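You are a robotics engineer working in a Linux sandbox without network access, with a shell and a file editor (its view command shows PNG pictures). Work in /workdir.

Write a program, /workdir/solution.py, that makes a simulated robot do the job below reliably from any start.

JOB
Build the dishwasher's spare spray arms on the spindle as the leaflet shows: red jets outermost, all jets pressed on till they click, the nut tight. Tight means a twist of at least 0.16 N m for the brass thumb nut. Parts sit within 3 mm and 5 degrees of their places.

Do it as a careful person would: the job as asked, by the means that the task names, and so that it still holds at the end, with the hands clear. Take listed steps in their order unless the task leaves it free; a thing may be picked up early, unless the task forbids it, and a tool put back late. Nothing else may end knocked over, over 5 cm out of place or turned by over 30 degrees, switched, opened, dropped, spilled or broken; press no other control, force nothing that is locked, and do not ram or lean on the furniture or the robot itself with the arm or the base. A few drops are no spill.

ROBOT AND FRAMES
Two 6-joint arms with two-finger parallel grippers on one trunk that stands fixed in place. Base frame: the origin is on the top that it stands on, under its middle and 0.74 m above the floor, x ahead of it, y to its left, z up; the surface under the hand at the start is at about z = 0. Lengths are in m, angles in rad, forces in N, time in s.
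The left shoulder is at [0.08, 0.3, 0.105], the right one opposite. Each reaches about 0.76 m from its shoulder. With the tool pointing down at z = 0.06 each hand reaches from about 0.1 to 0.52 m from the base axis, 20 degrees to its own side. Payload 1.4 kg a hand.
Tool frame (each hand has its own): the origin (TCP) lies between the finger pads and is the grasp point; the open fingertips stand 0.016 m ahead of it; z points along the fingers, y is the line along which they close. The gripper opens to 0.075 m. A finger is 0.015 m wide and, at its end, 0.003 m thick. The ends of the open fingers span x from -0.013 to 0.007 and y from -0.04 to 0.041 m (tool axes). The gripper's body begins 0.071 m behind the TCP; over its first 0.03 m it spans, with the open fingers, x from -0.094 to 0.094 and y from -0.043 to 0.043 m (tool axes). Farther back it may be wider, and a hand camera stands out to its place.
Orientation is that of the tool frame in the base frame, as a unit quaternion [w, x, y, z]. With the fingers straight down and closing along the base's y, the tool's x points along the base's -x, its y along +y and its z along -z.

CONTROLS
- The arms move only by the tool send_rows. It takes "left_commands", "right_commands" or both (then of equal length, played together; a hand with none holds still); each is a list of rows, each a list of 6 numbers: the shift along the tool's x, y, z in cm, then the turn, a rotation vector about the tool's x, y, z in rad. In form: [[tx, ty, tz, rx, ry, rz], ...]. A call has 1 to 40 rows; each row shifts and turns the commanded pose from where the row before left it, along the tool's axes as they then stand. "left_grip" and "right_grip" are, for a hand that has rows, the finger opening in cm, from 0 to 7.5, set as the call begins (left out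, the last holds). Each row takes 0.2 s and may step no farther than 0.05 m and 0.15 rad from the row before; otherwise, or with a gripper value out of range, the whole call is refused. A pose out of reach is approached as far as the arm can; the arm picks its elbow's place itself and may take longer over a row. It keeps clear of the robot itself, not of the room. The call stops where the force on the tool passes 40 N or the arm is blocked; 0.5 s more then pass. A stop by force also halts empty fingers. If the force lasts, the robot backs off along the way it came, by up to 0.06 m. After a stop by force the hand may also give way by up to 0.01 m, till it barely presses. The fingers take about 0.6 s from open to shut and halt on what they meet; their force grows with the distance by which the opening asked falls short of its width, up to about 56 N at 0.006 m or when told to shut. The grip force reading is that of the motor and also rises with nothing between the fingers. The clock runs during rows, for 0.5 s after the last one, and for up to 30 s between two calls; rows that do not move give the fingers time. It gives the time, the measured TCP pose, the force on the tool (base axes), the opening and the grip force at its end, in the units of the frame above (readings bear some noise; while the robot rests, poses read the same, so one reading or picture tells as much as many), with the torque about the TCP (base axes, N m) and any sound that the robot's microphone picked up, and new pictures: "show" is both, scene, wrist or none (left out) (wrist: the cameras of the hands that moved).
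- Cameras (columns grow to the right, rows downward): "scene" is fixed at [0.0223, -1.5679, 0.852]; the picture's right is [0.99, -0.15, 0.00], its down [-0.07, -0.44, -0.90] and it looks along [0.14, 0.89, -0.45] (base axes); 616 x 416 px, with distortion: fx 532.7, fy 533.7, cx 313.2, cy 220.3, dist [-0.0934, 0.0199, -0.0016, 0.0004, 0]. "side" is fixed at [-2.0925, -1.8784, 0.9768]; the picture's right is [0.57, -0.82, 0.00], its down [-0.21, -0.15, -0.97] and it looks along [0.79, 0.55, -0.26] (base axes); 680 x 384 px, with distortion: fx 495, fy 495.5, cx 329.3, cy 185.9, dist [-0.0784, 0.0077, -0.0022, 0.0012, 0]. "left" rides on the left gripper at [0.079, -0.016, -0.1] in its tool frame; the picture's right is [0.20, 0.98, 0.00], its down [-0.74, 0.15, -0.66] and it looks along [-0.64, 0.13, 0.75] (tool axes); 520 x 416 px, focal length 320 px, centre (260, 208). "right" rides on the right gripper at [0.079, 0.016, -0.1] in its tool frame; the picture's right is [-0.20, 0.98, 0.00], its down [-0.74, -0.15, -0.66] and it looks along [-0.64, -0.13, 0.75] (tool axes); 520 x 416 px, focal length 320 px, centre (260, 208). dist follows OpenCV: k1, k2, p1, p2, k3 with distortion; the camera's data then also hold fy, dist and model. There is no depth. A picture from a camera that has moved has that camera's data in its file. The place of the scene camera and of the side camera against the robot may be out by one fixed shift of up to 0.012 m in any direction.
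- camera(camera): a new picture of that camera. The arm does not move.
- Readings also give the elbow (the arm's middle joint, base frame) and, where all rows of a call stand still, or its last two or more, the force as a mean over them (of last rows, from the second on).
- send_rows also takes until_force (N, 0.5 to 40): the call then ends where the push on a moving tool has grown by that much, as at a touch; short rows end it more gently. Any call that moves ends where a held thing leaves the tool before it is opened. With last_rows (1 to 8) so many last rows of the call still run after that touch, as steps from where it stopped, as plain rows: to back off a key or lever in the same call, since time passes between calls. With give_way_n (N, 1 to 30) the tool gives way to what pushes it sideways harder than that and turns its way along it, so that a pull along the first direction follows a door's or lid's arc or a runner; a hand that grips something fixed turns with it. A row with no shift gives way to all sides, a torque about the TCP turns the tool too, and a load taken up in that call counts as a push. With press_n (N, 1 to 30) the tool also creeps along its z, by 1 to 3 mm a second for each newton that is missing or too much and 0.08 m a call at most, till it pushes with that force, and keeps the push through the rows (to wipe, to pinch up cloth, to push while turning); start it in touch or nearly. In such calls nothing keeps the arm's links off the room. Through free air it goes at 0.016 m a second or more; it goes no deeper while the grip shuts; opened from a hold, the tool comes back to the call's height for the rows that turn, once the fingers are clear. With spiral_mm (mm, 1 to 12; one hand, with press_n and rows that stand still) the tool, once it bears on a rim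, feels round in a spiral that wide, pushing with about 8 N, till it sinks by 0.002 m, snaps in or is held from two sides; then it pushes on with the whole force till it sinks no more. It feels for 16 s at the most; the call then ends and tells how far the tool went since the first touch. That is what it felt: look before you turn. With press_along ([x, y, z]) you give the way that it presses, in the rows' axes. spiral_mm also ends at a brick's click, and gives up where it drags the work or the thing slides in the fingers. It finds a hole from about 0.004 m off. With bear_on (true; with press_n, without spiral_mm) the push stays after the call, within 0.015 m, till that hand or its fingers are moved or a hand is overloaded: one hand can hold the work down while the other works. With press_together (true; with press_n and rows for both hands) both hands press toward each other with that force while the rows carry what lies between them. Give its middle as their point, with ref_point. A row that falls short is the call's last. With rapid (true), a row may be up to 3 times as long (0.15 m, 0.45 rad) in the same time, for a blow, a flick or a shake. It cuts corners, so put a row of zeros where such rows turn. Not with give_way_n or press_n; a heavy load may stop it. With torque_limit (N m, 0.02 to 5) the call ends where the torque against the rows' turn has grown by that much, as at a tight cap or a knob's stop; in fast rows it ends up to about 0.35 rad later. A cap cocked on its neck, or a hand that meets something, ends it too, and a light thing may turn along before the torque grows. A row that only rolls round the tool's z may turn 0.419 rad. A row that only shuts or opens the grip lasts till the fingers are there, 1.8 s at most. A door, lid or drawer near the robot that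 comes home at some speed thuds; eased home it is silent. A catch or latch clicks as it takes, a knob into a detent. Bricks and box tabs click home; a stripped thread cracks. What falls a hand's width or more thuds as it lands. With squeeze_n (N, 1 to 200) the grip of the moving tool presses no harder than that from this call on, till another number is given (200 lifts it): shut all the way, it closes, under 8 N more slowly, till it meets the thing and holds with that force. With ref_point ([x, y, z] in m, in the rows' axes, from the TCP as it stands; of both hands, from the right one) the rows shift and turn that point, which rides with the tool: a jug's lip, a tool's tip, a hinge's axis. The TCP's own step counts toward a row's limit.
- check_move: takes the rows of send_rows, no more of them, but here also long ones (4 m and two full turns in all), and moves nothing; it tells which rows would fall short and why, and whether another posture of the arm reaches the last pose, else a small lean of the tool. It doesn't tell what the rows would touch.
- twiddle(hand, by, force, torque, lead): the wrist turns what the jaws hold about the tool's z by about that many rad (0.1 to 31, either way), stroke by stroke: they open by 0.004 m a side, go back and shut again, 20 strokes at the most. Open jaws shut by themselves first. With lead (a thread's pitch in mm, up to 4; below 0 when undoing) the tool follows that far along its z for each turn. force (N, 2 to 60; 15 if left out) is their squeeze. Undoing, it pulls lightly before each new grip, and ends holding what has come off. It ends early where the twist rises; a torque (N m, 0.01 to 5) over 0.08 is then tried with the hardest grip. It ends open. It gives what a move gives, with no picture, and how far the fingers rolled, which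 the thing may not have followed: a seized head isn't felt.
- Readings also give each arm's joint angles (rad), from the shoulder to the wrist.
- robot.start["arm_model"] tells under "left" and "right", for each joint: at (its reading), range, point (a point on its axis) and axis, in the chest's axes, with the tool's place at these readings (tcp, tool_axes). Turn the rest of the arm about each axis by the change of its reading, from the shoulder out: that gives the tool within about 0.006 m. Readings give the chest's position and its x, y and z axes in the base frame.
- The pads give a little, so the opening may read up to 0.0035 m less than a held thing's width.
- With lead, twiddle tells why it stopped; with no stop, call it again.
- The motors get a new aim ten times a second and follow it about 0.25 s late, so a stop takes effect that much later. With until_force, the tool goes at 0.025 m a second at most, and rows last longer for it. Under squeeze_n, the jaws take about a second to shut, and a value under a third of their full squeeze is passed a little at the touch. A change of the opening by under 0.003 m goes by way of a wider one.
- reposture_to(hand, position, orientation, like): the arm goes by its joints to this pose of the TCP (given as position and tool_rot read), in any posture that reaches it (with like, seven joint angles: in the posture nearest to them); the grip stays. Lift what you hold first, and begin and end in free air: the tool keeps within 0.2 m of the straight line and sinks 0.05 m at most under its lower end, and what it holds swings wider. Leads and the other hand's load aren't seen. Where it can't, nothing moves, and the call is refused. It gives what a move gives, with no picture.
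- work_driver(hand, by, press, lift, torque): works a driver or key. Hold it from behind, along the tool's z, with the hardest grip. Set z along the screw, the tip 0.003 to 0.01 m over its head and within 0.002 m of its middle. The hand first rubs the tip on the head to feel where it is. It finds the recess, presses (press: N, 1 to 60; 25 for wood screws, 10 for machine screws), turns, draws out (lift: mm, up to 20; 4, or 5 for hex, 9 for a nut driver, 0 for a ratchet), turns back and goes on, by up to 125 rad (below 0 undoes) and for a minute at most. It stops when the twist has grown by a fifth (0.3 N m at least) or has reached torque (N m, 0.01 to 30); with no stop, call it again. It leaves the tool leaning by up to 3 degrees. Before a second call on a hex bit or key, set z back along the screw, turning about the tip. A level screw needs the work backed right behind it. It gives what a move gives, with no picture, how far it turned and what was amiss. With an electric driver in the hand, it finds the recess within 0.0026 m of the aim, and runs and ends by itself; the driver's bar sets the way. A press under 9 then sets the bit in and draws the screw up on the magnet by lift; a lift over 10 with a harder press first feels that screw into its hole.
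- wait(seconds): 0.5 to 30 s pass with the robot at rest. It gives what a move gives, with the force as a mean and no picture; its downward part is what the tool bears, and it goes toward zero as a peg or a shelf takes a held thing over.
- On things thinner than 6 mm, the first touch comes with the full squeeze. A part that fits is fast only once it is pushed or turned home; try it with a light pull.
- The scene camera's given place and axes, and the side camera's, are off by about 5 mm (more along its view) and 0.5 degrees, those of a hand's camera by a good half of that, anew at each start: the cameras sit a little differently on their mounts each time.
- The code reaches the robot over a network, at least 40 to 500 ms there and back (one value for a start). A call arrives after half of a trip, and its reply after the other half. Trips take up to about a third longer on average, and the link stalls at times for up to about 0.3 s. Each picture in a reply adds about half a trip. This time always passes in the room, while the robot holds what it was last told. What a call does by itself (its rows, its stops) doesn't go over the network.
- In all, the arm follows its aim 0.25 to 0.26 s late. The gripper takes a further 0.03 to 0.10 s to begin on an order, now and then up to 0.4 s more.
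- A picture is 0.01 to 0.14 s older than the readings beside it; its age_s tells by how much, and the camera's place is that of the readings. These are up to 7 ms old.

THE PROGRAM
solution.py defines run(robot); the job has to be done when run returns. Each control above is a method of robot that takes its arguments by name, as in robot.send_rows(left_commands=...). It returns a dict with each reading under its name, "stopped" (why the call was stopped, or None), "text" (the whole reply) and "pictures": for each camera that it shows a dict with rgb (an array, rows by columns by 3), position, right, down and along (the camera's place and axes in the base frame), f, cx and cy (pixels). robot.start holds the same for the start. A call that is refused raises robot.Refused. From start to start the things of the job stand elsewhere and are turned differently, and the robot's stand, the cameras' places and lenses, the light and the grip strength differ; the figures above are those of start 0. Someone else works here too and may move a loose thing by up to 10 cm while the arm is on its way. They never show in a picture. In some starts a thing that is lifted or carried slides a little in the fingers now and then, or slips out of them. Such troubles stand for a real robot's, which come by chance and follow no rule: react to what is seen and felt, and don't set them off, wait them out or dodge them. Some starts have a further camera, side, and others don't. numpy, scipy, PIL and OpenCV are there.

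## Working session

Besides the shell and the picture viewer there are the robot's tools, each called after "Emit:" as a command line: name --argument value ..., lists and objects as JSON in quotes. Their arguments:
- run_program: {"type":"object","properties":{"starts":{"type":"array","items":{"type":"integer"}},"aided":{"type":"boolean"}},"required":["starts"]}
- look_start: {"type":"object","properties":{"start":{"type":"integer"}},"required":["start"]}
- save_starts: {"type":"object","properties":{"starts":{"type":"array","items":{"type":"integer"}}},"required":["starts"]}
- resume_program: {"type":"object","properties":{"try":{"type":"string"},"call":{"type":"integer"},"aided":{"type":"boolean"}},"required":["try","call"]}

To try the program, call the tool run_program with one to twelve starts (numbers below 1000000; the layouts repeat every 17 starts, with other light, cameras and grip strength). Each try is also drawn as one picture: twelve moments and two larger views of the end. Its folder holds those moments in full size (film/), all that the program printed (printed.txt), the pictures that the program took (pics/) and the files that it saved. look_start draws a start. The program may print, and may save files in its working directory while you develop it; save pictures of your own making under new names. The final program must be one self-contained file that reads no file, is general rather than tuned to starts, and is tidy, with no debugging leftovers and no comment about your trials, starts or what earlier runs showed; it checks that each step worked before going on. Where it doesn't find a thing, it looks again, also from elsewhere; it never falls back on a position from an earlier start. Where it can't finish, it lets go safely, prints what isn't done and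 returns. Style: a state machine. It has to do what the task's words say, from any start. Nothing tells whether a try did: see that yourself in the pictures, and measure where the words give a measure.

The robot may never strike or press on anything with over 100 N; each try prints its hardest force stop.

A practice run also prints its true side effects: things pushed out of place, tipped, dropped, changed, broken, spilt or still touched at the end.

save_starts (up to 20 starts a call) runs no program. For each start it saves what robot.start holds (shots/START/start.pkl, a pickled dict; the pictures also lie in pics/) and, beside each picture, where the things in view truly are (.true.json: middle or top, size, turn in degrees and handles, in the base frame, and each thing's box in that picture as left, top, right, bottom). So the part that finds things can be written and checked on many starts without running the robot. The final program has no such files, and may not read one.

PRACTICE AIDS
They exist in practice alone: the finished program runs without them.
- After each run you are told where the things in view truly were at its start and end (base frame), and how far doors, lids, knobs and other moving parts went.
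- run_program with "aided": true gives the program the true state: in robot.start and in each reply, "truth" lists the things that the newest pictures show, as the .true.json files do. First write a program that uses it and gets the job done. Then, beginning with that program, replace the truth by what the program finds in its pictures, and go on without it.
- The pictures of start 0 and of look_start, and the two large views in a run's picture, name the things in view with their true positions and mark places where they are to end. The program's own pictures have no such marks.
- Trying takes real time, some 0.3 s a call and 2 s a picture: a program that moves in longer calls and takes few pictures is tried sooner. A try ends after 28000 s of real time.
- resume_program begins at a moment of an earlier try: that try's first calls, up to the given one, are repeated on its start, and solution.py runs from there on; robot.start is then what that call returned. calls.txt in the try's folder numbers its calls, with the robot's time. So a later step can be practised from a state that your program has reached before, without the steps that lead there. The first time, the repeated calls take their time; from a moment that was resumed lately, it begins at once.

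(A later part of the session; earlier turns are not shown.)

```bash
cd /workdir; cat src/f_plan.py
```

```text
# ---------------------------------------------------------------------------- keeping clear

class Body:
    """A hand, and the part in it, as balls."""
    WRIST = np.array([(-0.105, 0, -0.165), (-0.044, 0, -0.19), (-0.044, 0, -0.24)])   # tool frame, at no roll

    def __init__(self, hand, opening, hold=None):
        x, z, thickness = polyline(FINGER, np.array([0.007, 0.007, 1])).T
        balls = [np.c_[x, side * (opening / 2 + share * thickness), z, 0 * x] for side in (-1, 1) for share in (0, 1)]
        balls.append(list(product(np.linspace(-0.082, -0.006, 6), np.linspace(-0.03, 0.03, 4), [-0.084], [0.014])))
        camera = hand.mount[0] - 0.015 * hand.mount[1][:, 2]
        balls.append(np.insert(np.linspace([-0.01, 0, -0.12], camera, 9), 3, 0.009, axis=1))
        balls.append([(*camera, 0.021), (-0.044, 0, -0.11, 0.036), (-0.044, 0, -0.15, 0.036)])
        if hold is not None:
            balls.append(np.insert(hold.corners(), 3, 0.003, axis=1))
        balls = np.concatenate(balls)
        self.hand, self.centres, self.sizes = hand, balls[:, :3], np.r_[balls[:, 3], [0.043] * len(self.WRIST)]

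    def at(self, joints):
        pieces = []
        for centres, angles in ((self.centres, joints), (self.WRIST, joints * [1, 1, 1, 1, 1, 0])):
            position, axes = self.hand.planned(angles)
            pieces.append(position[..., None, :] + centres @ axes.swapaxes(-1, -2))
        return np.concatenate(pieces, -2), self.sizes


class Obstacles:
    """All that a hand may hit, taken as solid down to the bench; so the way straight up is always free."""

    def __init__(self, bench, hand, without=None, yaws=None):
        self.prisms = []
        for thing in bench.loose():
            if thing is not without:
                self.add_part(thing.kind, thing.top, thing.yaw)
        self.add(bench.axis(0.009), 0.045)
        self.add(bench.axis(0.029), 0.021)
        self.add(bench.axis(SPINDLE_TIP), 0.0067)
        for kind, (_, _, top) in zip(bench.stack, bench.stack_sections()):
            if kind is without:
                continue
            yaw = (yaws or bench.yaws).get(kind, 0.0)
            self.add_part(kind, bench.axis(top), yaw)
            for (arm, distance), jet in bench.jets.items():
                if arm is kind:
                    self.add(bench.nipple(arm, distance, yaw) + (jet.height - NIPPLE) * UP, jet.radius)
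        self.of_the_job = len(self.prisms)
        self.add((0, 0, 0.08), 0.05)
        self.add((-0.01, 0, 0.8), 0.03)
        for other in bench.hands:
            self.add((*other.chain.shoulder[:2], 0.145 if other is hand else 0.5), 0.067 if other is hand else 0.08)
        self.prisms = np.array(self.prisms, np.float32)
        self.origin = bench.axis(0)
        self.blocks = [(LEAFLET_FOOT, -LEAFLET_HALF_WIDTH, LEAFLET_HALF_WIDTH, LEAFLET_HEIGHT, LEAFLET_LEAN),
                       (WALL, -9, 9, 9, 0), *NEIGHBOURS]

    def add(self, top, radius, half=(0, 0)):
        """An upright prism: all within `radius` of the line from top - half to top + half."""
        self.prisms.append((*top, radius, *half[:2]))

    def add_part(self, kind, top, yaw):
        self.add(top, kind.radius)
        if kind.is_arm:
            self.add(top - NIPPLE * UP, kind.half_width, (kind.half_length - kind.half_width / 2) * level(yaw))
            self.add(top, 0.004, kind.nipples[-1] * level(yaw))

    @staticmethod
    def outside(*gaps):
        """The distance to a corner, from the distances beyond its faces."""
        return np.sqrt(sum(np.maximum(gap, 0) ** 2 for gap in gaps)) + np.minimum(np.maximum.reduce(gaps), 0)

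    def covers(self, thing):
        """Whether something taller than the loose parts stands over a thing, so that it can't be lifted."""
        nearby = copy(self)
        nearby.prisms, nearby.blocks = self.prisms[:self.of_the_job], []
        return nearby.clearance(thing.corners(), 0.006, lift=0.036) < 0

    def clearance(self, centres, sizes, floor=False, lift=0.0):
        """For each set of balls, how near they come to anything, up to 0.05 m."""
        x, y, z = np.ascontiguousarray(np.moveaxis(centres + lift * UP, -1, 0), np.float32)
        sizes = np.float32(sizes)
        low, high = ([extreme(a + sign * (sizes + 0.05), initial=-sign * 9) for a in (x, y, z)]
                     for extreme, sign in ((np.min, -1), (np.max, 1)))
        nearest = z - MAT if floor else np.full_like(z, 9)
        for px, py, top, radius, hx, hy in self.prisms:
            if top > low[2] and low[0] < px + abs(hx) + radius and px - abs(hx) - radius < high[0] \
                    and low[1] < py + abs(hy) + radius and py - abs(hy) - radius < high[1]:
                dx, dy = x - px, y - py
                share = np.clip((dx * hx + dy * hy) / (hx * hx + hy * hy + np.float32(1e-12)), -1, 1)
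                dx, dy = dx - share * hx, dy - share * hy
                nearest = np.minimum(nearest, self.outside(np.sqrt(dx * dx + dy * dy) - radius, z - top))
        x, y = x - np.float32(self.origin[0]), y - np.float32(self.origin[1])
        for front, right, left, height, lean in self.blocks:
            before = (front - x) * float(np.cos(lean)) + z * float(np.sin(lean))
            nearest = np.minimum(nearest, self.outside(before, np.maximum(right - y, y - left), z - height))
        return np.minimum((nearest - sizes).min(-1), 0.05)


def column(body, obstacles, position, axes, seed=None):
    """Postures from a pose straight up, till the hand is well clear or can go no higher."""
    joints, room = body.hand.solve(position + np.arange(13)[:, None] * 0.01 * UP, np.broadcast_to(axes, (13, 3, 3)), seed)
    enough = (obstacles.clearance(*body.at(joints), floor=True) > 0.03)[:-1] | (room[1:] < 0.03)
    return joints[:np.append(enough, True).argmax() + 1]


def route(body, obstacles, start, end, rolls=(0.0,)):
    """Corners of a clear way between two postures, by way of raised and rolled ones. None if there is none."""
    chain = body.hand.chain

    def raised(joints):
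        steps = [[0, *(amount * np.array(way)), 0, roll] for amount in (0.12, 0.25, 0.4, 0.6)
                 for way in ((-1, 0, 0), (-1, 0, 1), (-1, 0.7, 0), (0, -1, 1)) for roll in rolls]
        return [joints] + [np.clip(joints + step, chain.low + 0.05, chain.high - 0.05) for step in steps]

    def gaps(path):
        return obstacles.clearance(*body.at(path), floor=True)

    def cost(a, b, least):
        clear = gaps(polyline([a, b], 0.035))
        crowding = np.sum(np.maximum(0.03 - clear, 0) ** 2) / 0.02 ** 2
        return np.linalg.norm(b - a) + crowding if clear.min() > least else np.inf

    lows = [min(0.006, gaps(joints) - 0.002) for joints in (start, end)]
    outs, ins = ([(cost(joints, via, least), via) for via in raised(joints)] for joints, least in zip((start, end), lows))
    best, way = np.inf, None
    pairs = [(first + second, np.linalg.norm(a - b), a, b) for first, a in outs for second, b in ins]
    for ends, length, a, b in sorted(pairs, key=lambda pair: pair[0] + pair[1]):
        if ends + length > best - 0.05 or ends == np.inf:
            break
        total = ends + cost(a, b, min(lows))
        if total < best:
            best, way = total, [start, a, b, end]
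    return way


# ---------------------------------------------------------------------------- choosing grasps

GRASP_POINT = np.array([0.0, 0.0, 0.014])     # near the fingers' ends; it goes on the part's axis
TILTS = (0.0, 0.15, 0.3, 0.45, 0.6, 0.72, 0.8)
YAWS = np.radians(np.arange(0, 360, 15))
STROKE = 6                                    # of the nut, in steps of YAWS
HOVER = 0.04
MOVE_ONLY = 8                                 # the cost of a carry that leaves a fallen part lying
ROOMY, SNUG = 0.014, 0.008                    # how much wider than a part the fingers open


@dataclass(eq=False)
class Hold:
    """How a part sits in a hand: its foot and its axes in the tool frame."""
    kind: Kind
    foot: np.ndarray
    axes: np.ndarray
    tilt: float
    by_bar: bool
    lean: float = 0.0        # of the hand to one side while it picks; the pads then tip the part likewise

    @classmethod
    def planned(cls, kind, tilt, skew=0.0, higher=0.0, outward=0.0):
        tool = tool_axes(skew, tilt)
        height = kind.grip + higher + 0.006 * abs(np.sin(tilt)) + 0.002 * np.cos(tilt)
        beyond = 0.003 * tilt * level(skew)      # slanted fingers reach past the axis, or they squeeze the part out
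        return cls(kind, GRASP_POINT - (beyond + [outward, 0, height]) @ tool, tool.T, tilt, outward != 0)

    @property
    def tilt_cost(self):
        return 0.8 * self.tilt ** 2 + 4 * max(self.tilt - 0.55, 0)

    @property
    def width(self):
        return 2 * (self.kind.half_width if self.by_bar else self.kind.radius)

    def tool_pose(self, foot, yaw):
        """Where the tool has to be for the part to stand upright there."""
        axes = rotation(np.multiply.outer(yaw, UP)) @ rotation([self.lean, 0, 0]) @ self.axes.T
        return foot - axes @ self.foot, axes

    def yaw(self, axes):
        """How the part is turned while the tool has these axes."""
        bar = axes @ self.axes[:, 0]
        return np.arctan2(bar[1], bar[0])

    def corners(self):
        return part_corners(self.kind, self.foot, self.axes)


@dataclass(eq=False)
class Goal:
    """Where a part's foot is to go, and from how far above it is lowered."""
    foot: np.ndarray
    hover: float
    yaw: float = None        # wanted of an arm
    nipple: tuple = None     # (arm, distance) for a jet
    aside: bool = False      # only put down on the mat


@dataclass(eq=False)
class Plan:
    cost: float
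    hand: Hand
    thing: Thing
    goal: Goal
    hold: Hold
    opening: float
    pick_yaw: float
    place_yaw: float
    release: Hold = None     # of a fallen part: how the hand stands to let go


def goals_for(bench, kind):
    if kind.is_jet:
        return [Goal(bench.nipple(*place) - NIPPLE * UP, NIPPLE + 0.016, nipple=place)
                for place in JET_PLACES[kind] if place not in bench.jets]
    return [Goal(bench.axis(kind.seat), SPINDLE_TIP + 0.013 - kind.seat, WANTED_YAW.get(kind))]


def postures(hand, holds, foot, yaws, hover):
    """For each hold at each yaw: the joints, and a cost that is infinite where the hand can't be there and above."""
    position, axes = (np.array(part) for part in zip(*(hold.tool_pose(foot, yaws) for hold in holds)))
    joints, costs = np.zeros(position.shape[:2] + (6,)), np.full(position.shape[:2], np.inf)
    away = position - hand.chain.shoulder
    distance = np.linalg.norm(away[..., :2], axis=-1)
    near = (distance < 0.68) & (np.abs(wrap(heading_of(axes) - np.arctan2(away[..., 1], away[..., 0]))) < 2.3)
    if near.any():
        both, room = hand.solve(np.stack([position[near], position[near] + hover * UP]), np.stack([axes[near]] * 2))
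        joints[near], room = both[0], room.min(0)
        room[(both[0, :, 0] > 1.5) & (distance[near] > 0.2)] = 0     # the robot's mast is in the forearm's way
        elbow, roll = both[0, :, 2], both[0, :, 5]
        strain = 0.04 * roll ** 2 + 3 * np.maximum(1.3 - elbow, 0) ** 2 + 20 * np.maximum(0.17 - distance[near], 0)
        strain += sum(3 * np.exp(-((both[..., 1:] - bad[1:]) ** 2).sum(-1) / 0.3 ** 2).max(0) for bad in hand.troublesome)
        costs[near] = np.where(room > 0.035, 0.02 / np.maximum(room, 0.035) + strain, np.inf)
    return joints, costs


def with_crowding(joints, costs, body, obstacles, lift=0.0):
    """These costs, raised where the hand comes near something and infinite where it would touch."""
    costs, reached = costs.copy(), costs < np.inf
    clear = obstacles.clearance(*body.at(joints[reached]), lift=lift)
    costs[reached] += np.where(clear > 0.0025, (0.008 / np.maximum(clear, 0.0025)) ** 2, np.inf)
    return costs


def grasps(kind, higher=0.0):
    """The holds to choose from. An arm may also be taken askew or by its bar, a small part with the hand tilted back."""
    if not kind.is_arm:
        return [Hold.planned(kind, tilt, 0.0, higher) for tilt in TILTS + (-0.3, -0.5)]
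    ways = [(skew, 0.0) for skew in (0.0, -0.4, -0.2, 0.2, 0.4)] + [(0.0, outward) for outward in (-0.06, 0.06)]
    return [Hold.planned(kind, tilt, skew, higher * (not outward), outward) for tilt in TILTS for skew, outward in ways]


class Picks:
    """The ways in which one hand could pick one thing up."""

    def __init__(self, bench, hand, thing):
        self.bench, self.hand, self.thing = bench, hand, thing
        kind, self.yaws = thing.kind, np.r_[YAWS, YAWS + YAWS[1] / 2]
        inside, across_edge = bench.inside_mat(thing.top)
        if kind.is_arm:
            self.yaws = thing.yaw + np.array([0, np.pi])
        elif bench.leans(thing):     # closing across the edge, the pads set it nearly upright
            self.yaws = across_edge + np.pi / 2 + np.add.outer([0, np.pi], [-0.25, 0, 0.25]).ravel()
        higher = max(0.0, MAT - thing.foot[2]) if inside > -kind.radius - 0.015 else 0.0
        self.styles = [(0.0, higher, 0.0, ROOMY), (1.0, higher, 0.0, SNUG)]     # cost, height, lean, opening
        if not kind.is_jet and kind is not RING:
            self.styles.append((1.0, 0.011 - kind.grip, 0.0, ROOMY))
        if not kind.is_arm and kind is not RING:
            self.styles += [(3.0, higher + 0.001, lean, ROOMY) for lean in (-0.17, 0.17)]
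        self.known = {}

    def postures(self, higher, lean):
        if (higher, lean) not in self.known:
            holds = [replace(hold, lean=lean) for hold in grasps(self.thing.kind, higher)]
            self.known[higher, lean] = holds, *postures(self.hand, holds, self.thing.foot, self.yaws, HOVER)
        return self.known[higher, lean]

    def hidden(self, joints, obstacles):
        """Whether something stands between the thing and the camera, while the hand is above it."""
        camera = self.hand.camera(joints)[0] + HOVER * UP
        line = self.thing.top + np.linspace(0.1, 0.9, 17)[:, None] * (camera - self.thing.top)[..., None, :]
        return obstacles.clearance(line, 0.008) < 0

    def options(self, arm_yaws=None):
        """For each grasp the best way: its cost, the hold, the opening and the yaw."""
        thing, obstacles = self.thing, Obstacles(self.bench, self.hand, self.thing, arm_yaws)
        covered = obstacles.covers(thing)
        options = []
        for extra, higher, lean, gap in self.styles:
            if lean and min(option[0] for row in options for option in row) < extra:
                break
            opening, (holds, joints, costs) = 2 * thing.kind.radius + gap, self.postures(higher, lean)
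            costs = with_crowding(joints, costs, Body(self.hand, opening), obstacles) + (np.inf if covered else extra)
            costs = costs + 2 * self.hidden(joints, obstacles)
            options.append([(row.min() + hold.tilt_cost, hold, opening, self.yaws[row.argmin()])
                            for row, hold in zip(costs, holds)])
        return [min(styles, key=lambda option: option[0]) for styles in zip(*options)]


def place_options(bench, hand, holds, goal, without=None):
    """For each hold: the cost of bringing the part to a goal so, and the best yaw."""
    kind = holds[0].kind
    yaws = YAWS + (goal.yaw or 0.0)
    costs = with_crowding(*postures(hand, holds, goal.foot, yaws, goal.hover), Body(hand, 2 * kind.radius + ROOMY),
                          Obstacles(bench, hand, without), 0.0 if goal.aside else 0.008)
    if goal.yaw is not None:
        astray = np.abs(wrap(YAWS, np.pi if kind.is_arm else 2 * np.pi))
        costs = costs + np.where(astray < 0.01, 0, np.inf if goal.aside else 3 + 2 * astray)
    costs = costs + [[(2 if goal.aside else np.inf) if hold.by_bar or hold.tilt < 0 else 0] for hold in holds]
    if kind is NUT and not goal.aside:
        costs = np.max([np.roll(costs, step, axis=1) for step in range(STROKE + 1)], axis=0)
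    return [(row.min(), yaws[row.argmin()]) for row in costs]


def carries(bench, things, goals):
    """The best plan for each thing to each goal, by one hand; its cost is infinite if there is none."""
    holds = grasps(things[0].kind)
    plans = {}
    for hand in bench.hands:
        picks = {thing: Picks(bench, hand, thing).options() for thing in things}
        for goal in goals:
            places = place_options(bench, hand, holds, goal, things[0] if len(things) == 1 else None)
            for thing in things:
                options = [Plan(first + second, hand, thing, goal, *pick, place_yaw)
                           for (first, *pick), (second, place_yaw) in zip(picks[thing], places)]
                plans[thing, goal] = min(options + [plans.get((thing, goal), options[0])], key=lambda plan: plan.cost)
    return plans


def plan_fitting(bench, things, goals):
    """The first carry of the best pairing of things with goals."""
    plans = carries(bench, things, goals)
    count = min(len(things), len(goals))
    pairings = [[plans[pair] for pair in zip(chosen, order)]
                for chosen in combinations(things, count) for order in permutations(goals, count)]
    return min(min(pairings, key=lambda pairing: sum(min(plan.cost, 30) for plan in pairing)), key=lambda plan: plan.cost)


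def free_spots(bench, kind, without=None):
    """Goals on the mat with room around them, now and when the kind's turn comes; the handiest first."""
    xs, ys = (np.arange(low + 0.025, high - 0.025, 0.025) for low, high in bench.mat.T)
    spots = np.array(list(product(xs, ys, [MAT])))
    yaw = np.pi / 2 if kind.is_arm else 0.0
    corners = part_corners(kind, spots[:, None], rotation(yaw * UP))
    room = np.min([Obstacles(state, bench.hands[0], without).clearance(corners, 0.0)
                   for state in (bench, bench.foreseen(kind))], axis=0)
    reach = np.array([np.linalg.norm((spots - hand.chain.shoulder)[:, :2], axis=1) for hand in bench.hands])
    crowded = np.maximum(0.13 - np.linalg.norm(spots - bench.axis(MAT), axis=1), 0)
    goals = []
    for i in np.argsort(np.maximum(reach.max(0), 0.45) + np.maximum(reach.min(0), 0.36) + 2 * crowded - 5 * room):
        if room[i] > 0.015 and all(np.linalg.norm(spots[i] - goal.foot) > 0.04 for goal in goals):
            goals.append(Goal(spots[i], HOVER, yaw if kind.is_arm else None, aside=True))
    return goals


def plan_relay(bench, thing, nipple=None):
    """A carry to a spot from which a hand can take the thing on to its place, when its turn comes."""
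    later = bench.foreseen(thing.kind)
    later.things = [other for other in later.things if other is not thing]
    goals = [goal for goal in goals_for(later, thing.kind) if nipple in (None, goal.nipple)]
    best = None
    for spot in free_spots(bench, thing.kind, thing)[:8]:
        first = carries(bench, [thing], [spot])[thing, spot]
        if first.cost < np.inf:
            there = Thing(thing.kind, spot.foot + thing.kind.height * UP, spot.yaw or 0.0)
            second = min(plan.cost for plan in carries(later, [there], goals).values())
            first.cost += second
            if best is None or first.cost < best.cost:
                best = first
            if second < 1.3:
                break
    return best if best is not None and best.cost < np.inf else None


def upendings(kind):
    """Ways to handle a fallen part: their cost, and the holds for picking and for letting go. Tilting the hand
    from one side to the other gives it nearly a quarter turn; the dear ways only move it to where that can be done."""
    tumbling = np.hypot(kind.radius, kind.fallen.height / 2) - 0.0045 - kind.grip
    ways = [(cost, Hold.planned(kind, first, skew), Hold.planned(kind, second, skew, tumbling))
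            for cost, first, second, skew in ((0, 0.8, -0.62, np.pi), (0.5, -0.55, 0.85, 0),
                                              (2, 0.6, -0.62, np.pi), (2, -0.4, 0.85, 0))]
    for tilt, quarters in product(TILTS, range(4)):
        hold = replace(Hold.planned(kind, tilt, quarters * np.pi / 2), by_bar=quarters % 2 * kind.half_width > 0)
        ways.append((MOVE_ONLY + hold.tilt_cost, hold, hold))
    return ways


def plan_upending(bench, thing):
    """The best next step to stand a fallen part up, or None."""
    kind, part = thing.kind, thing.kind.fallen
    (extras, picks, releases), opening = zip(*upendings(kind)), 2 * kind.radius + ROOMY
    yaws = YAWS if kind is not ON_SIDE[part] else thing.yaw + np.array([0.0] if part in UPTURNED else [0.0, np.pi])
    tumbles = [hold for cost, hold, _ in upendings(ON_SIDE[part]) if cost < 1]
    plans = []
    for hand in bench.hands:
        obstacles = Obstacles(bench, hand, thing)

        def costs(holds, foot, angles):
            return with_crowding(*postures(hand, holds, foot, angles, HOVER), Body(hand, opening), obstacles)

        firsts = costs(picks, thing.foot, yaws) + np.array(extras)[:, None]
        if firsts.min() == np.inf or obstacles.covers(thing):
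            continue
        for spot, way in product(free_spots(bench, part, thing)[:6], np.argsort(firsts.min(1))[:4]):
            seconds = costs([releases[way]], spot.foot, YAWS)[0]
            if kind is not ON_SIDE[part] or extras[way] >= MOVE_ONLY:
                seconds = seconds + np.minimum(costs(tumbles, spot.foot, YAWS).min(0), MOVE_ONLY)
            yaw = YAWS[seconds.argmin()]
            plans.append(Plan(firsts[way].min() + seconds.min(), hand, thing, replace(spot, yaw=yaw), picks[way], opening,
                              yaws[firsts[way].argmin()], yaw, releases[way]))
    return min((plan for plan in plans if plan.cost < np.inf), key=lambda plan: plan.cost, default=None)


def plan_turn(bench, arm, angle):
    """A hand and a hold for turning an arm on the spindle between loosely closed fingers."""
    places = (np.array(arm.nipples[1:]) + arm.nipples[:-1]) / 2
    holds = [Hold.planned(arm, tilt, skew, outward=outward)
             for tilt in TILTS for skew in (0.0, np.pi) for outward in places if outward]
    yaws = bench.yaws[arm] + np.linspace(0, angle, 5)
    options = []
    for hand in bench.hands:
        costs = with_crowding(*postures(hand, holds, bench.axis(arm.seat), yaws, 0.03),
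                              Body(hand, 2 * arm.half_width + ROOMY), Obstacles(bench, hand, arm))
        options += [(row.max() + hold.tilt_cost, hand, hold) for row, hold in zip(costs, holds)]
    cost, hand, hold = min(options, key=lambda option: option[0])
    return (hand, hold) if cost < np.inf else None


def plan_unblocking(bench, thing):
    """Turns of the arms on the spindle that let a hand get at a thing, or None."""
    angles = np.radians([0, 20, -20, 40, -40, 65, -65, 90])
    picks = [Picks(bench, hand, thing) for hand in bench.hands]
    best, least = None, np.inf
    for turns in sorted(product(angles, repeat=len(bench.yaws)), key=lambda t: np.abs(t).sum() + np.count_nonzero(t))[1:]:
        effort = 2 * (np.abs(turns).sum() + np.count_nonzero(turns))
        if effort > least:
            break
        yaws = {arm: yaw + turn for (arm, yaw), turn in zip(bench.yaws.items(), turns)}
        cost = effort + min(option[0] for ways in picks for option in ways.options(yaws))
        if cost < least:
            best, least = yaws, cost
    return best


def plan_view(bench, window, points, weights, seed):
    """Of many random postures, the clear one whose picture should show the most of these points."""
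    low, high = [-1.6, -0.6, 0.65, 0.6, 1.1, -1.9], [1.6, 1.2, 2.2, 1.45, 2.0, 1.9]
    joints = np.random.default_rng(seed).uniform(low, high, (1500, 6))
    options = []
    for hand in bench.hands:
        place, axes = hand.camera(joints)
        handy = np.flatnonzero((axes[:, 2, 2] < -0.55) & (place[:, 2] > 0.17) & (place[:, 2] < 0.36))
        gains = [weights @ replace(window[hand], place=place[i], axes=axes[i]).shows(points) for i in handy]
        best = handy[np.argsort(gains)[::-1][:60]]
        obstacles = Obstacles(bench, hand)
        for i in best[obstacles.clearance(*Body(hand, OPEN).at(joints[best]), floor=True) > 0.035][:10]:
            shown = np.flatnonzero(replace(window[hand], place=place[i], axes=axes[i]).shows(points))
            lines = points[shown, None] + np.linspace(0.12, 0.8, 12)[:, None] * (place[i] - points[shown, None])
            options.append((weights[shown] @ (obstacles.clearance(lines, 0.0) > 0), hand, joints[i]))
    return max(options, key=lambda option: option[0])[1:] if options else None
```

```bash
cd /workdir; cat dev/rec.py dev/tr.py dev/pic.py; ls runs | tail -40
```

```text
# ======================= DEV ONLY =======================
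import pickle as _pk, time as _tm, functools as _ft, traceback as _tb
np.set_printoptions(precision=1,suppress=True,linewidth=200)
_NM={RING:'slide ring',WIDE:'wide wash arm',BUSH:'spacer bush',THIN:'thin rinse arm',NUT:'brass thumb nut',BLUE:'wash jet',RED:'drive jet',YELLOW:'rinse jet'}
_LOG=open('log.txt','w')
def _log(*a): _LOG.write(' '.join(map(str,a))+'\n'); _LOG.flush()
class Recorder:
    def __init__(s,r): s._r=r; s.start=r.start; s.Refused=r.Refused; s.log=[('start',{},s.strip(r.start))]; s.n=0; s.last=r.start; s.truth=[]; s.clock=0
    def strip(s,d): return {k:({c:{a:b for a,b in p.items() if a!='rgb'} for c,p in v.items()} if k=='pictures' else v) for k,v in d.items() if k!='text' or d.get('stopped') or d.get('heard')}
    def __getattr__(s,name):
        def call(**kw):
            s.n+=1
            try: d=getattr(s._r,name)(**kw)
            except s.Refused as e: s.log.append((name,None,str(e))); raise
            s.log.append((name,{k:(len(v) if k.endswith('commands') else v) for k,v in kw.items()},s.strip(d))); s.last=d; s.clock=d.get('clock',s.clock)
            if d.get('pictures'): s.truth=d.get('truth',[])
            if d.get('heard') or d.get('stopped'): _log('      #%d'%s.n,'HEARD',d.get('heard'),'STOP',d.get('stopped'))
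            return d
        return call
    def dump(s): _pk.dump(s.log,open('calls.pkl','wb'))
def _near(rob,kind,centre):
    c=[t for t in rob.truth if t['name']==_NM[kind.fallen or kind]]
    if not c: return ''
    t=min(c,key=lambda t:np.linalg.norm(t['centre']-centre)); return 'true-believed %s tilt %s yaw %s'%(1000*(np.array(t['centre'])-centre),t['tilt'],t['yaw'])
def _wrap(cls,name,after):
    f=getattr(cls,name)
    @_ft.wraps(f)
    def g(self,*a,**k):
        r=f(self,*a,**k); after(self,r,*a,**k); return r
    setattr(cls,name,g)
def _state(name):
    f=getattr(Job,name)
    @_ft.wraps(f)
    def g(self):
        _log('#%d t=%.0f cpu=%.0f'%(self.robot.n,self.robot.clock,_tm.process_time()),name.upper()); 
        if name=='choose' and self.hold is None:
            rb=self.robot; self.robot=None
            for h in self.hands: h.robot=None
            try: _pk.dump(_plain(self),open('job_%03d.pkl'%rb.n,'wb'))
            finally:
                self.robot=rb
                for h in self.hands: h.robot=rb
        r=f(self); p=self.plan
        if name=='choose' and r==self.fetch: _log('   plan',p.thing.kind.name,p.hand.side,'cost %.1f tilt %.2f open %.0f'%(p.cost,p.hold.tilt,p.opening*1e3),'at',p.thing.top*1e3,'yaw %.0f'%np.degrees(p.pick_yaw),'->',p.goal.foot*1e3,'aside'*p.goal.aside)
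        if name=='choose' and r==self.turn_arm: _log('   turn',self.turning[0].name,'%.1f'%np.degrees(self.turning[1]))
        if name=='fetch': _log('   ',_near(self.robot,p.thing.kind,p.thing.top-p.thing.kind.height/2*UP))
        return r
    setattr(Job,name,g)
import io as _io
_KINDS={k.name:k for k in PARTS+(SPINDLE,*ON_SIDE.values(),*UPTURNED.values())}
class _P(_pk.Pickler):
    def persistent_id(s,o):
        if isinstance(o,Kind): return ('kind',o.name)
        if isinstance(o,type) and o.__name__ in globals() and globals()[o.__name__] is o and o.__module__==Job.__module__: return ('class',o.__name__)
    def reducer_override(s,o):
        if type(o).__module__==Job.__module__ and not isinstance(o,(type,Kind)) and hasattr(o,'__dict__') and not callable(o):
            import copyreg; return copyreg._reconstructor,(type(o),object,None),dict(o.__dict__)
        return NotImplemented
class _U(_pk.Unpickler):
    def persistent_load(s,p): return _KINDS[p[1]] if p[0]=='kind' else globals()[p[1]]
def _plain(job):
    j=copy(job); j.window={h:replace(w,rgb=None,tones=None,clear=np.packbits(w.clear>.5)) for h,w in job.window.items()}; b=_io.BytesIO(); _P(b).dump(j); return b.getvalue()
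def _restore(path):
    j=_U(_io.BytesIO(_pk.load(open(path,'rb')))).load()
    for w in j.window.values(): w.clear=np.unpackbits(w.clear).reshape(416,520).astype(np.float32)
    return j
for _n in [n for n in 'survey search choose fetch grasp carry find_spot put_down thread check_stack press turn_arm start_nut unblock reach_nut tighten inspect recover give_up upend tumble nudge'.split() if hasattr(Job,n)]: _state(_n)
_wrap(Hand,'settle',lambda h,r,p,*a,**k:_log('      settle #%d z %.0f miss'%(h.robot.n,p[2]*1e3),r*1e3,'sag',(h.sag*1e3).round()))
def _mh(j,r,shot,loose):
    p,R=j.hand.pose(shot.joints); h=j.hold; _log('      held #%d'%j.robot.n,'shift',None if r is None else r@R*1e3,'foot',h.foot*1e3,'w %.1f'%(j.hand.opening*1e3),_near(j.robot,h.kind,p+R@(h.foot+h.kind.height/2*h.axes[:,2])))
_wrap(Job,'measure_hold',_mh)
def _lk(j,shot,*a):
    b=j.bench; sp=[s for s in b.spindle.sightings if s.joints is shot.joints]
    _log('      look #%d'%j.robot.n,'spindle',[(1e3*(s.at_height(b.spindle.top[2]+s.lift)-b.spindle.top)[:2],round(s.quality,2)) for s in sp],'arms',[(a.name[:4],round(float(np.degrees(b.yaws[a])),1),[(t['yaw'],t['tilt']) for t in j.robot.truth if t['name']==a.name]) for a in b.arms_seen],'new',[(t.kind.name,t.top*1e3) for t in b.things if len(t.sightings)==1 and t.seen_in(shot.joints)])
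_wrap(Job,'look',_lk)
_wrap(Job,'regrip_nut',lambda j,r:_log('      regrip #%d z %.1f'%(j.robot.n,j.nut[2]*1e3),r*1e3,'twist before',j.robot.log[-2][2].get(j.hand.side+'_wrist_torque'),'w',j.robot.log[-2][2].get(j.hand.side+'_width')))
_wrap(Job,'held_foot',lambda j,r:j.hold.kind is NUT and _log('      nutfoot #%d'%j.robot.n,(r-j.plan.goal.foot)*1e3))
_LINKS={}; _GL=[]
_wrap(Hand,'shot',lambda h,r:_LINKS.__setitem__(h.robot.n,r.joints))
_g=Hand.glide
def _glide(h,path,calming=0,opening=None):
    before=h.joints; _g(h,path,calming,opening); _GL.append((h.robot.n,h.side,len(path),calming,before,h.aim,h.sag,h.joints,h.opening))
Hand.glide=_glide
def _sg(j,r,shot):
    g=j.plan.goal; o=''
    if g.nipple:
        a,d=g.nipple; T=[t for t in j.robot.truth if t['name']==a.name]; m=j.bench.nipple(a,d)-NIPPLE*UP
        if T: o='true-goal %s'%(1e3*(min((np.array(T[0]['centre'][:2]+[r[2]*0+a.seat+a.height-NIPPLE])+s*d*level(np.radians(T[0]['yaw'])) for s in(1,-1)),key=lambda p:np.linalg.norm(p-r))-r))
    else: m=j.bench.axis(j.hold.kind.seat)
    _log('      goal shift',(r-m)*1e3,o)
_wrap(Job,'sight_goal',_sg)
_print=print
def print(*a): _log('!!!',*a); _print(*a)
RESUME=None
def run(robot):
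    robot=Recorder(robot)
    try:
        if RESUME:
            job=_restore(RESUME); job.robot=robot; robot.n=int(RESUME.split('_')[-1][:-4])
            for h in job.hands: h.robot=robot
            job.survey=job.choose
        else: job=Job(robot)
        job.run(); _print('clock',robot.clock,'cpu %.0f'%_tm.process_time(),'calls',robot.n)
    except Exception: _log(_tb.format_exc()); raise
    finally: robot.dump(); _pk.dump(_LINKS,open('links.pkl','wb')); _pk.dump(_GL,open('glides.pkl','wb'))
"""python3 dev/tr.py run a b : believed tool pose, force, ... for each call"""
import sys; sys.path.insert(0,'dev')
from runs import *
np.set_printoptions(precision=1,suppress=True,linewidth=200)
f=sys.argv[1]; log=pickle.load(open(f+'/calls.pkl','rb')); GL={g[0]:g for g in pickle.load(open(f+'/glides.pkl','rb'))}
for a,b in zip(map(int,sys.argv[2::2]),map(int,sys.argv[3::2])):
  j=job_at(f,a); H={h.side:h for h in j.hands}; print('--')
  for n in range(a,b+1):
    name,kw,d=log[n]
    if not isinstance(d,dict): print(n,name,d); continue
    if name=='camera':
        print(n,'camera'); continue
    side=[k.split('_')[0] for k in kw if k.endswith('commands')]; side=side[0] if side else kw.get('hand'); h=H[side]; h.read(d)
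    p,R=h.planned(h.joints); aim=''
    if n in GL: aim=h.planned(GL[n][5])[0]*1e3
    print(n,kw.get(side+'_commands'),'p',p*1e3,'aim',aim,'F',np.array(d[side+'_contact_force']),'T',np.array(d[side+'_wrist_torque'])*100,'w %.1f'%(d[side+'_width']*1e3),'g',d[side+'_gripper_force'],d.get('heard') or '',(d.get('stopped') or '')[:60])
"""python3 dev/pic.py run cols scale call...  -> /tmp/m.png ; the pictures of these call numbers"""
import sys,glob,os,pickle,cv2,numpy as np
def paths(f):
    log=pickle.load(open(f+'/calls.pkl','rb')); P=sorted((p for p in glob.glob(f+'/pics/*.png') if '/000_' not in p),key=lambda p:int(os.path.basename(p).split('_')[0])); N=[n for n,(a,b,d) in enumerate(log) if n and isinstance(d,dict) for _ in (d.get('pictures') or {})]
    return dict(zip(N,P))
if __name__=='__main__':
    f,cols,sc=sys.argv[1],int(sys.argv[2]),float(sys.argv[3]); P=paths(f); ims=[]
    crop=os.environ.get('CROP')
    for n in map(int,sys.argv[4:]):
        im=cv2.imread(P[n])
        if crop: x0,y0,x1,y1=map(int,crop.split(',')); im=im[y0:y1,x0:x1]
        im=cv2.resize(im,None,fx=sc,fy=sc,interpolation=cv2.INTER_CUBIC if sc>1 else cv2.INTER_AREA); cv2.putText(im,str(n),(3,14),0,.5,(0,255,255),1); ims.append(im)
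    while len(ims)%cols: ims.append(0*ims[0])
    cv2.imwrite('/tmp/m.png',np.vstack([np.hstack(ims[i:i+cols]) for i in range(0,len(ims),cols)]))
029_start63
030_start40
031_start40
032_start33
032_start44
032_start48
033_start32
033_start33
033_start40
033_start51
033_start52
033_start53
033_start54
033_start55
033_start56
033_start58
033_start59
033_start63
034_start33
034_start51
034_start55
034_start59
035_start1
035_start20
035_start26
035_start41
035_start47
035_start5
036_start41
036_start54
036_start64
036_start65
036_start66
036_start67
036_start68
036_start70
036_start71
036_start72
036_start77
036_start79
```

```bash
cd /workdir; awk '/INSPECT/{f=1} f' runs/036_start54/log.txt | cut -c1-220 | head -70; echo; python3 dev/tr.py runs/036_start54 785 800
```

```text
#753 t=2336 cpu=168 INSPECT
#753 t=2336 cpu=168 TURN_ARM
      settle #756 z 131 miss [-0.2  0.5 -0.2] sag [ 1. -2. -4. -2.  2.  5.]
      look #757 spindle [(array([-0.4, -0.4]), 0.66)] arms [('thin', -2.2, [(-2.0, 0)]), ('wide', 92.7, [(93.0, 0)])] new []
      settle #758 z 101 miss [-0.6 -0.3  0.5] sag [ 2.  1. -6. -2.  5.  5.]
      settle #761 z 101 miss [-0.8  1.7 -0.5] sag [-2. -2. -5.  1.  3. -6.]
      look #764 spindle [(array([-0.1, -0.5]), 0.63)] arms [('thin', -1.5, [(-2.0, 0)]), ('wide', 92.7, [(93.0, 0)])] new []
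#764 t=2369 cpu=170 CHOOSE
#764 t=2369 cpu=170 INSPECT
#764 t=2369 cpu=170 TURN_ARM
      settle #767 z 131 miss [-0.3 -0.8 -0.6] sag [-0. -4. -1. -3.  3.  0.]
      look #768 spindle [(array([-0.4, -0.6]), 0.65)] arms [('thin', -1.5, [(-2.0, 0)]), ('wide', 92.5, [(93.0, 0)])] new []
      settle #769 z 101 miss [ 0.7 -0.2  0.2] sag [ 2. -5.  0. -3.  4.  4.]
      settle #771 z 101 miss [-0.3 -0.1 -1.3] sag [ 2. -4. -5.  0.  3. -3.]
      look #774 spindle [(array([-0.5, -0.3]), 0.64)] arms [('thin', -0.8, [(-1.0, 0)]), ('wide', 92.8, [(93.0, 0)])] new []
#774 t=2394 cpu=171 CHOOSE
#774 t=2394 cpu=171 INSPECT
#774 t=2394 cpu=171 TURN_ARM
      settle #777 z 93 miss [ 1.6 -2.  -0.6] sag [ 2. -4. -1. -2. -6. -5.]
      look #778 spindle [(array([0.1, 0. ]), 0.65)] arms [('wide', 92.8, [(93.0, 0)])] new []
      settle #779 z 63 miss [ 0.7 -0.6 -1.2] sag [ 3. -7.  0. -3. -8. -6.]
      settle #782 z 63 miss [-1.8  2.   2.9] sag [-6.  4. -6.  2. -4.  5.]
      look #785 spindle [] arms [('wide', 92.9, [(93.0, 0)])] new []
#785 t=2428 cpu=172 CHOOSE
#785 t=2428 cpu=172 INSPECT
      look #789 spindle [(array([ 0.5, -1.3]), 0.66)] arms [('thin', -0.7, [(-1.0, 0)]), ('wide', 92.4, [(93.0, 0)])] new []
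#789 t=2439 cpu=173 TURN_ARM
      settle #793 z 93 miss [-0.  -0.7 -3.7] sag [  2. -14.  -2.  -3.   4.  -6.]
      look #794 spindle [(array([-0.5,  0.6]), 0.65)] arms [('wide', 93.7, [(93.0, 0)])] new []
      settle #795 z 63 miss [ 0.3 -1.4  0.9] sag [  3. -12.  -2.  -5.   2.  -7.]
      settle #798 z 63 miss [-0.3  2.3  3.6] sag [-5.  5.  0. -3.  5.  5.]
      look #801 spindle [(array([ 0.5, -0.9]), 0.7)] arms [('wide', 92.2, [(92.0, 0)])] new []
#801 t=2479 cpu=175 CHOOSE
#801 t=2479 cpu=175 INSPECT
      look #805 spindle [(array([-0.3, -1.1]), 0.69)] arms [('thin', -1.4, [(-2.0, 0)]), ('wide', 92.7, [(92.0, 0)])] new []
#805 t=2488 cpu=175 TURN_ARM
      settle #808 z 131 miss [-1.7 -1.2 -2.8] sag [-1. -3. -4. -3.  4.  5.]
      look #809 spindle [(array([-0.8,  0.1]), 0.63)] arms [('thin', -1.8, [(-2.0, 0)]), ('wide', 92.7, [(92.0, 0)])] new []
      settle #810 z 101 miss [-0.   1.5  1.4] sag [-3. -4.  2. -5.  5.  4.]
      settle #812 z 101 miss [ 0.1  0.1 -1.6] sag [-3. -4. -3. -1.  4. -3.]
      look #815 spindle [(array([ 0.1, -0.4]), 0.61)] arms [('thin', -0.9, [(-1.0, 0)]), ('wide', 92.6, [(92.0, 0)])] new []
#815 t=2515 cpu=177 CHOOSE
#815 t=2515 cpu=177 INSPECT
#815 t=2515 cpu=177 TURN_ARM
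      settle #819 z 93 miss [ 1.6 -0.7 -1. ] sag [  2. -10.  -3.  -1.  -9.  -6.]
      look #820 spindle [(array([-0., -0.]), 0.66)] arms [('wide', 92.8, [(92.0, 0)])] new []
      settle #821 z 63 miss [-1.  -0.5 -1.3] sag [  1. -10.  -7.   1. -10.  -7.]
      settle #824 z 63 miss [-0.5  1.9  3.8] sag [-5.  5. -4. -1. -2.  6.]
      look #827 spindle [(array([ 0.5, -0.7]), 0.74)] arms [('wide', 92.1, [(92.0, 0)])] new []
#827 t=2552 cpu=179 CHOOSE
#827 t=2552 cpu=179 INSPECT
      look #831 spindle [(array([-0.3, -0.6]), 0.69)] arms [('thin', -2.0, [(-2.0, 0)]), ('wide', 92.7, [(92.0, 0)])] new []
#831 t=2564 cpu=180 TURN_ARM
      settle #835 z 131 miss [ 1.3 -0.6 -0.8] sag [ 3. -4. -6. -1. -6. -6.]
      look #836 spindle [(array([-0.5, -0.1]), 0.65)] arms [('thin', -2.0, [(-2.0, 0)]), ('wide', 92.2, [(92.0, 0)])] new []
      settle #837 z 101 miss [0.3 0.8 1.2] sag [ 1. -4. -2. -3. -8. -9.]
      settle #840 z 101 miss [-0.3  0.7 -0.7] sag [-3. -7. -2. -0. -7. -6.]
      look #843 spindle [(array([ 0.1, -0.3]), 0.63)] arms [('thin', -1.2, [(-1.0, 0)]), ('wide', 92.5, [(92.0, 0)])] new []
#843 t=2601 cpu=181 CHOOSE
#843 t=2601 cpu=181 INSPECT
#843 t=2601 cpu=181 TURN_ARM
      settle #847 z 93 miss [ 0.5 -0.2 -1.2] sag [  2. -10.  -3.  -2.  -8.  -7.]
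      look #848 spindle [(array([-0.5,  0.7]), 0.68)] arms [('wide', 93.0, [(92.0, 0)])] new []
      settle #849 z 63 miss [ 0.4 -0.1 -1.4] sag [  3. -12.  -4.   0.  -7.  -7.]
      settle #852 z 63 miss [-1.9  1.6  3.1] sag [-3.  2. -8.  3.  1.  8.]
      look #855 spindle [] arms [('wide', 92.9, [(93.0, 0)])] new []
#855 t=2638 cpu=183 CHOOSE
#855 t=2638 cpu=183 INSPECT
      look #859 spindle [(array([ 0.2, -0.9]), 0.73)] arms [('thin', -0.8, [(-1.0, 0)]), ('wide', 93.8, [(93.0, 0)])] new []
!!! done

--
785 camera
786 3 p [340.6  13.6 122.5] aim [338.8  12.5 122.7] F [-1.4 -1.7 -2.2] T [ 7. -2.  4.] w 41.8 g 0.0  
787 33 p [295.9 -66.3 216. ] aim  F [0.6 0.8 1.2] T [-10.  -3.   8.] w 74.7 g 0.1  
788 None p [295.9 -66.3 216. ] aim  F [ 1.3  0.9 -0.2] T [-11.  -6.  -2.] w 74.7 g 0.0  
789 camera
790 33 p [335.4  12.5 112. ] aim  F [-0.4 -1.4  0.1] T [8. 6. 0.] w 41.8 g 0.1  
791 None p [335.3  12.6 112. ] aim  F [-0.1 -0.8 -0.6] T [ 7.  4. -4.] w 41.8 g 0.1  
792 17 p [335.   11.4  88.2] aim [335.8  12.4  92.7] F [ 0.7  1.1 -0.5] T [ 0.  3. -6.] w 41.8 g 0.0  
793 15 p [335.6  12.   89.3] aim [335.8  12.4  92.7] F [-2.8 -3.  -2.5] T [ 4.  2. -1.] w 41.8 g 0.0  
794 camera
795 21 p [334.2  11.5  63.8] aim [334.1  12.4  62.7] F [ 0.  -0.4 -0.9] T [ 0.  4. -1.] w 41.8 g 0.1  
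796 9 p [337.6  15.3  69.6] aim [338.8  12.5  62.7] F [-1.7 -1.3 -0.7] T [2. 0. 3.] w 29.9 g 0.1  
797 15 p [337.6  15.6  69.4] aim [338.8  12.5  62.7] F [ 1.2  1.3 -0.2] T [4. 6. 6.] w 29.9 g 0.0  
798 15 p [339.2  14.1  66.1] aim [338.8  12.5  62.7] F [-2.1 -2.1 -0.2] T [ 3. -2.  6.] w 29.9 g 0.0  
799 4 p [339.3  14.   66. ] aim  F [-3.3 -2.1  0.3] T [2. 2. 5.] w 41.8 g 0.1  
800 14 p [340.3  12.4 113.3] aim [338.8  12.5 112.7] F [-0.6  0.4  0.4] T [0. 3. 6.] w 41.8 g 0.1  
```

```bash
cd /workdir; awk '/INSPECT/{f=1} f' runs/036_start68/log.txt | cut -c1-220 | head -70; echo; python3 dev/tr.py runs/036_start68 564 580
```

```text
#564 t=1584 cpu=124 INSPECT
#564 t=1584 cpu=124 TURN_ARM
      settle #567 z 131 miss [-0.6  0.8  0.8] sag [-1. -6.  1. -5.  2.  2.]
      look #568 spindle [(array([-0.7,  0.6]), 0.56)] arms [('thin', -2.0, [(178.0, 0)]), ('wide', 90.4, [(90.0, 0)])] new []
      settle #569 z 101 miss [-0.8 -0.4  0.7] sag [-0. -3. -1. -5.  4.  3.]
      settle #571 z 101 miss [0.7 0.2 0.1] sag [-1. -1. -3. -2.  1. -2.]
      look #574 spindle [(array([ 0.2, -0.2]), 0.56)] arms [('thin', -1.5, [(178.0, 0)]), ('wide', 89.9, [(90.0, 0)])] new []
#574 t=1608 cpu=125 CHOOSE
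#574 t=1608 cpu=125 INSPECT
#574 t=1608 cpu=125 TURN_ARM
      settle #577 z 131 miss [ 0.2 -1.2 -1.1] sag [ 1. -3. -1. -3. -1.  3.]
      look #578 spindle [] arms [('thin', -1.1, [(178.0, 0)]), ('wide', 90.2, [(90.0, 0)])] new []
      settle #579 z 101 miss [-0.6 -0.6 -0.2] sag [ 0. -4. -1. -5. -3. -1.]
      settle #582 z 101 miss [-0.   1.1  0.1] sag [-5. -1. -3.  0. -7. -7.]
      look #585 spindle [] arms [('thin', -1.6, [(178.0, 0)]), ('wide', 89.7, [(90.0, 0)])] new []
#585 t=1635 cpu=126 CHOOSE
#585 t=1635 cpu=126 INSPECT
#585 t=1635 cpu=126 TURN_ARM
      settle #588 z 131 miss [-0.4 -1.3 -0.8] sag [-1. -2. -2. -2. -3.  1.]
      look #589 spindle [(array([-0.3, -0.1]), 0.56)] arms [('thin', -1.0, [(178.0, 0)]), ('wide', 90.1, [(90.0, 0)])] new []
      settle #590 z 101 miss [ 0.8 -0.7  0.1] sag [ 2. -3. -1. -4. -3. -2.]
      settle #592 z 101 miss [-0.5  0.7  0.3] sag [-0. -1. -2. -2. -3. -5.]
      look #595 spindle [(array([-1. ,  0.7]), 0.56)] arms [('thin', -1.6, [(178.0, 0)]), ('wide', 90.2, [(90.0, 0)])] new []
#595 t=1658 cpu=128 CHOOSE
#595 t=1658 cpu=128 INSPECT
#595 t=1658 cpu=128 TURN_ARM
      settle #598 z 131 miss [-0.6 -1.7 -0.4] sag [ 3.  0. -3. -3.  1.  3.]
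      look #599 spindle [] arms [('thin', -1.1, [(178.0, 0)]), ('wide', 89.9, [(90.0, 0)])] new []
      settle #600 z 101 miss [0.9 0.7 1.1] sag [ 4.  0. -0. -3.  2.  1.]
      settle #603 z 101 miss [-0.9  1.1 -1. ] sag [-4. -0. -5.  2. -2. -8.]
      look #606 spindle [(array([-0.5, -0.2]), 0.55)] arms [('thin', -1.5, [(178.0, 0)]), ('wide', 89.9, [(90.0, 0)])] new []
#606 t=1685 cpu=129 CHOOSE
#606 t=1685 cpu=129 INSPECT
!!! done

--
564 camera
565 11 p [ 252.9 -105.3  152.1] aim  F [-0.5 -0.3  0.3] T [5. 4. 6.] w 30.5 g 0.1  
566 None p [ 252.9 -105.3  152.1] aim  F [ 0.9 -0.1  1. ] T [8. 1. 9.] w 30.5 g 0.0  
567 17 p [ 251.4 -107.   131.6] aim [ 251.8 -107.7  130.7] F [ 1.4 -0.9  0.7] T [4. 5. 7.] w 30.5 g 0.1  
568 camera
569 21 p [ 251.2 -107.4  101.4] aim [ 251.8 -107.1  100.7] F [-0.2 -1.  -0.2] T [ 7.  4. 10.] w 30.5 g 0.1  
570 8 p [ 252.2 -110.   100.6] aim [ 251.8 -110.2  100.7] F [ 1.8  1.9 -0.1] T [-4.  2. -6.] w 18.6 g 0.1  
571 15 p [ 252.6 -110.1  100.7] aim [ 251.8 -110.2  100.7] F [-1.4 -0.1 -1.7] T [ 2. -3. -6.] w 18.6 g 0.3  
572 4 p [ 252.7 -110.1  100.7] aim  F [-1.7 -0.6 -1.4] T [ 2. -2. -2.] w 30.4 g 0.0  
573 14 p [ 253.2 -109.4  150.1] aim [ 251.7 -110.2  150.7] F [-0.3 -0.1 -1. ] T [ 4. -2. -8.] w 30.4 g 0.1  
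574 camera
575 3 p [ 252.5 -108.3  149.6] aim  F [ 0.4 -0.7 -0.6] T [-2. -3.  5.] w 30.4 g 0.1  
576 None p [ 252.5 -108.3  149.6] aim  F [-0.7 -0.9 -0.5] T [ 4. -2.  3.] w 30.4 g 0.0  
577 17 p [ 251.9 -108.8  129.7] aim [ 251.8 -107.9  130.7] F [0.7 0.5 0.5] T [-6.  0.  1.] w 30.4 g 0.0  
578 camera
579 21 p [ 251.2 -108.9  100.5] aim [ 251.8 -108.5  100.7] F [-1.5  0.5 -0.6] T [-4. -7. -1.] w 30.4 g 0.1  
580 8 p [ 252.4 -109.5  101. ] aim [ 251.8 -110.2  100.7] F [0.9 1.1 0.2] T [-5. -2. -6.] w 18.4 g 0.1  
```

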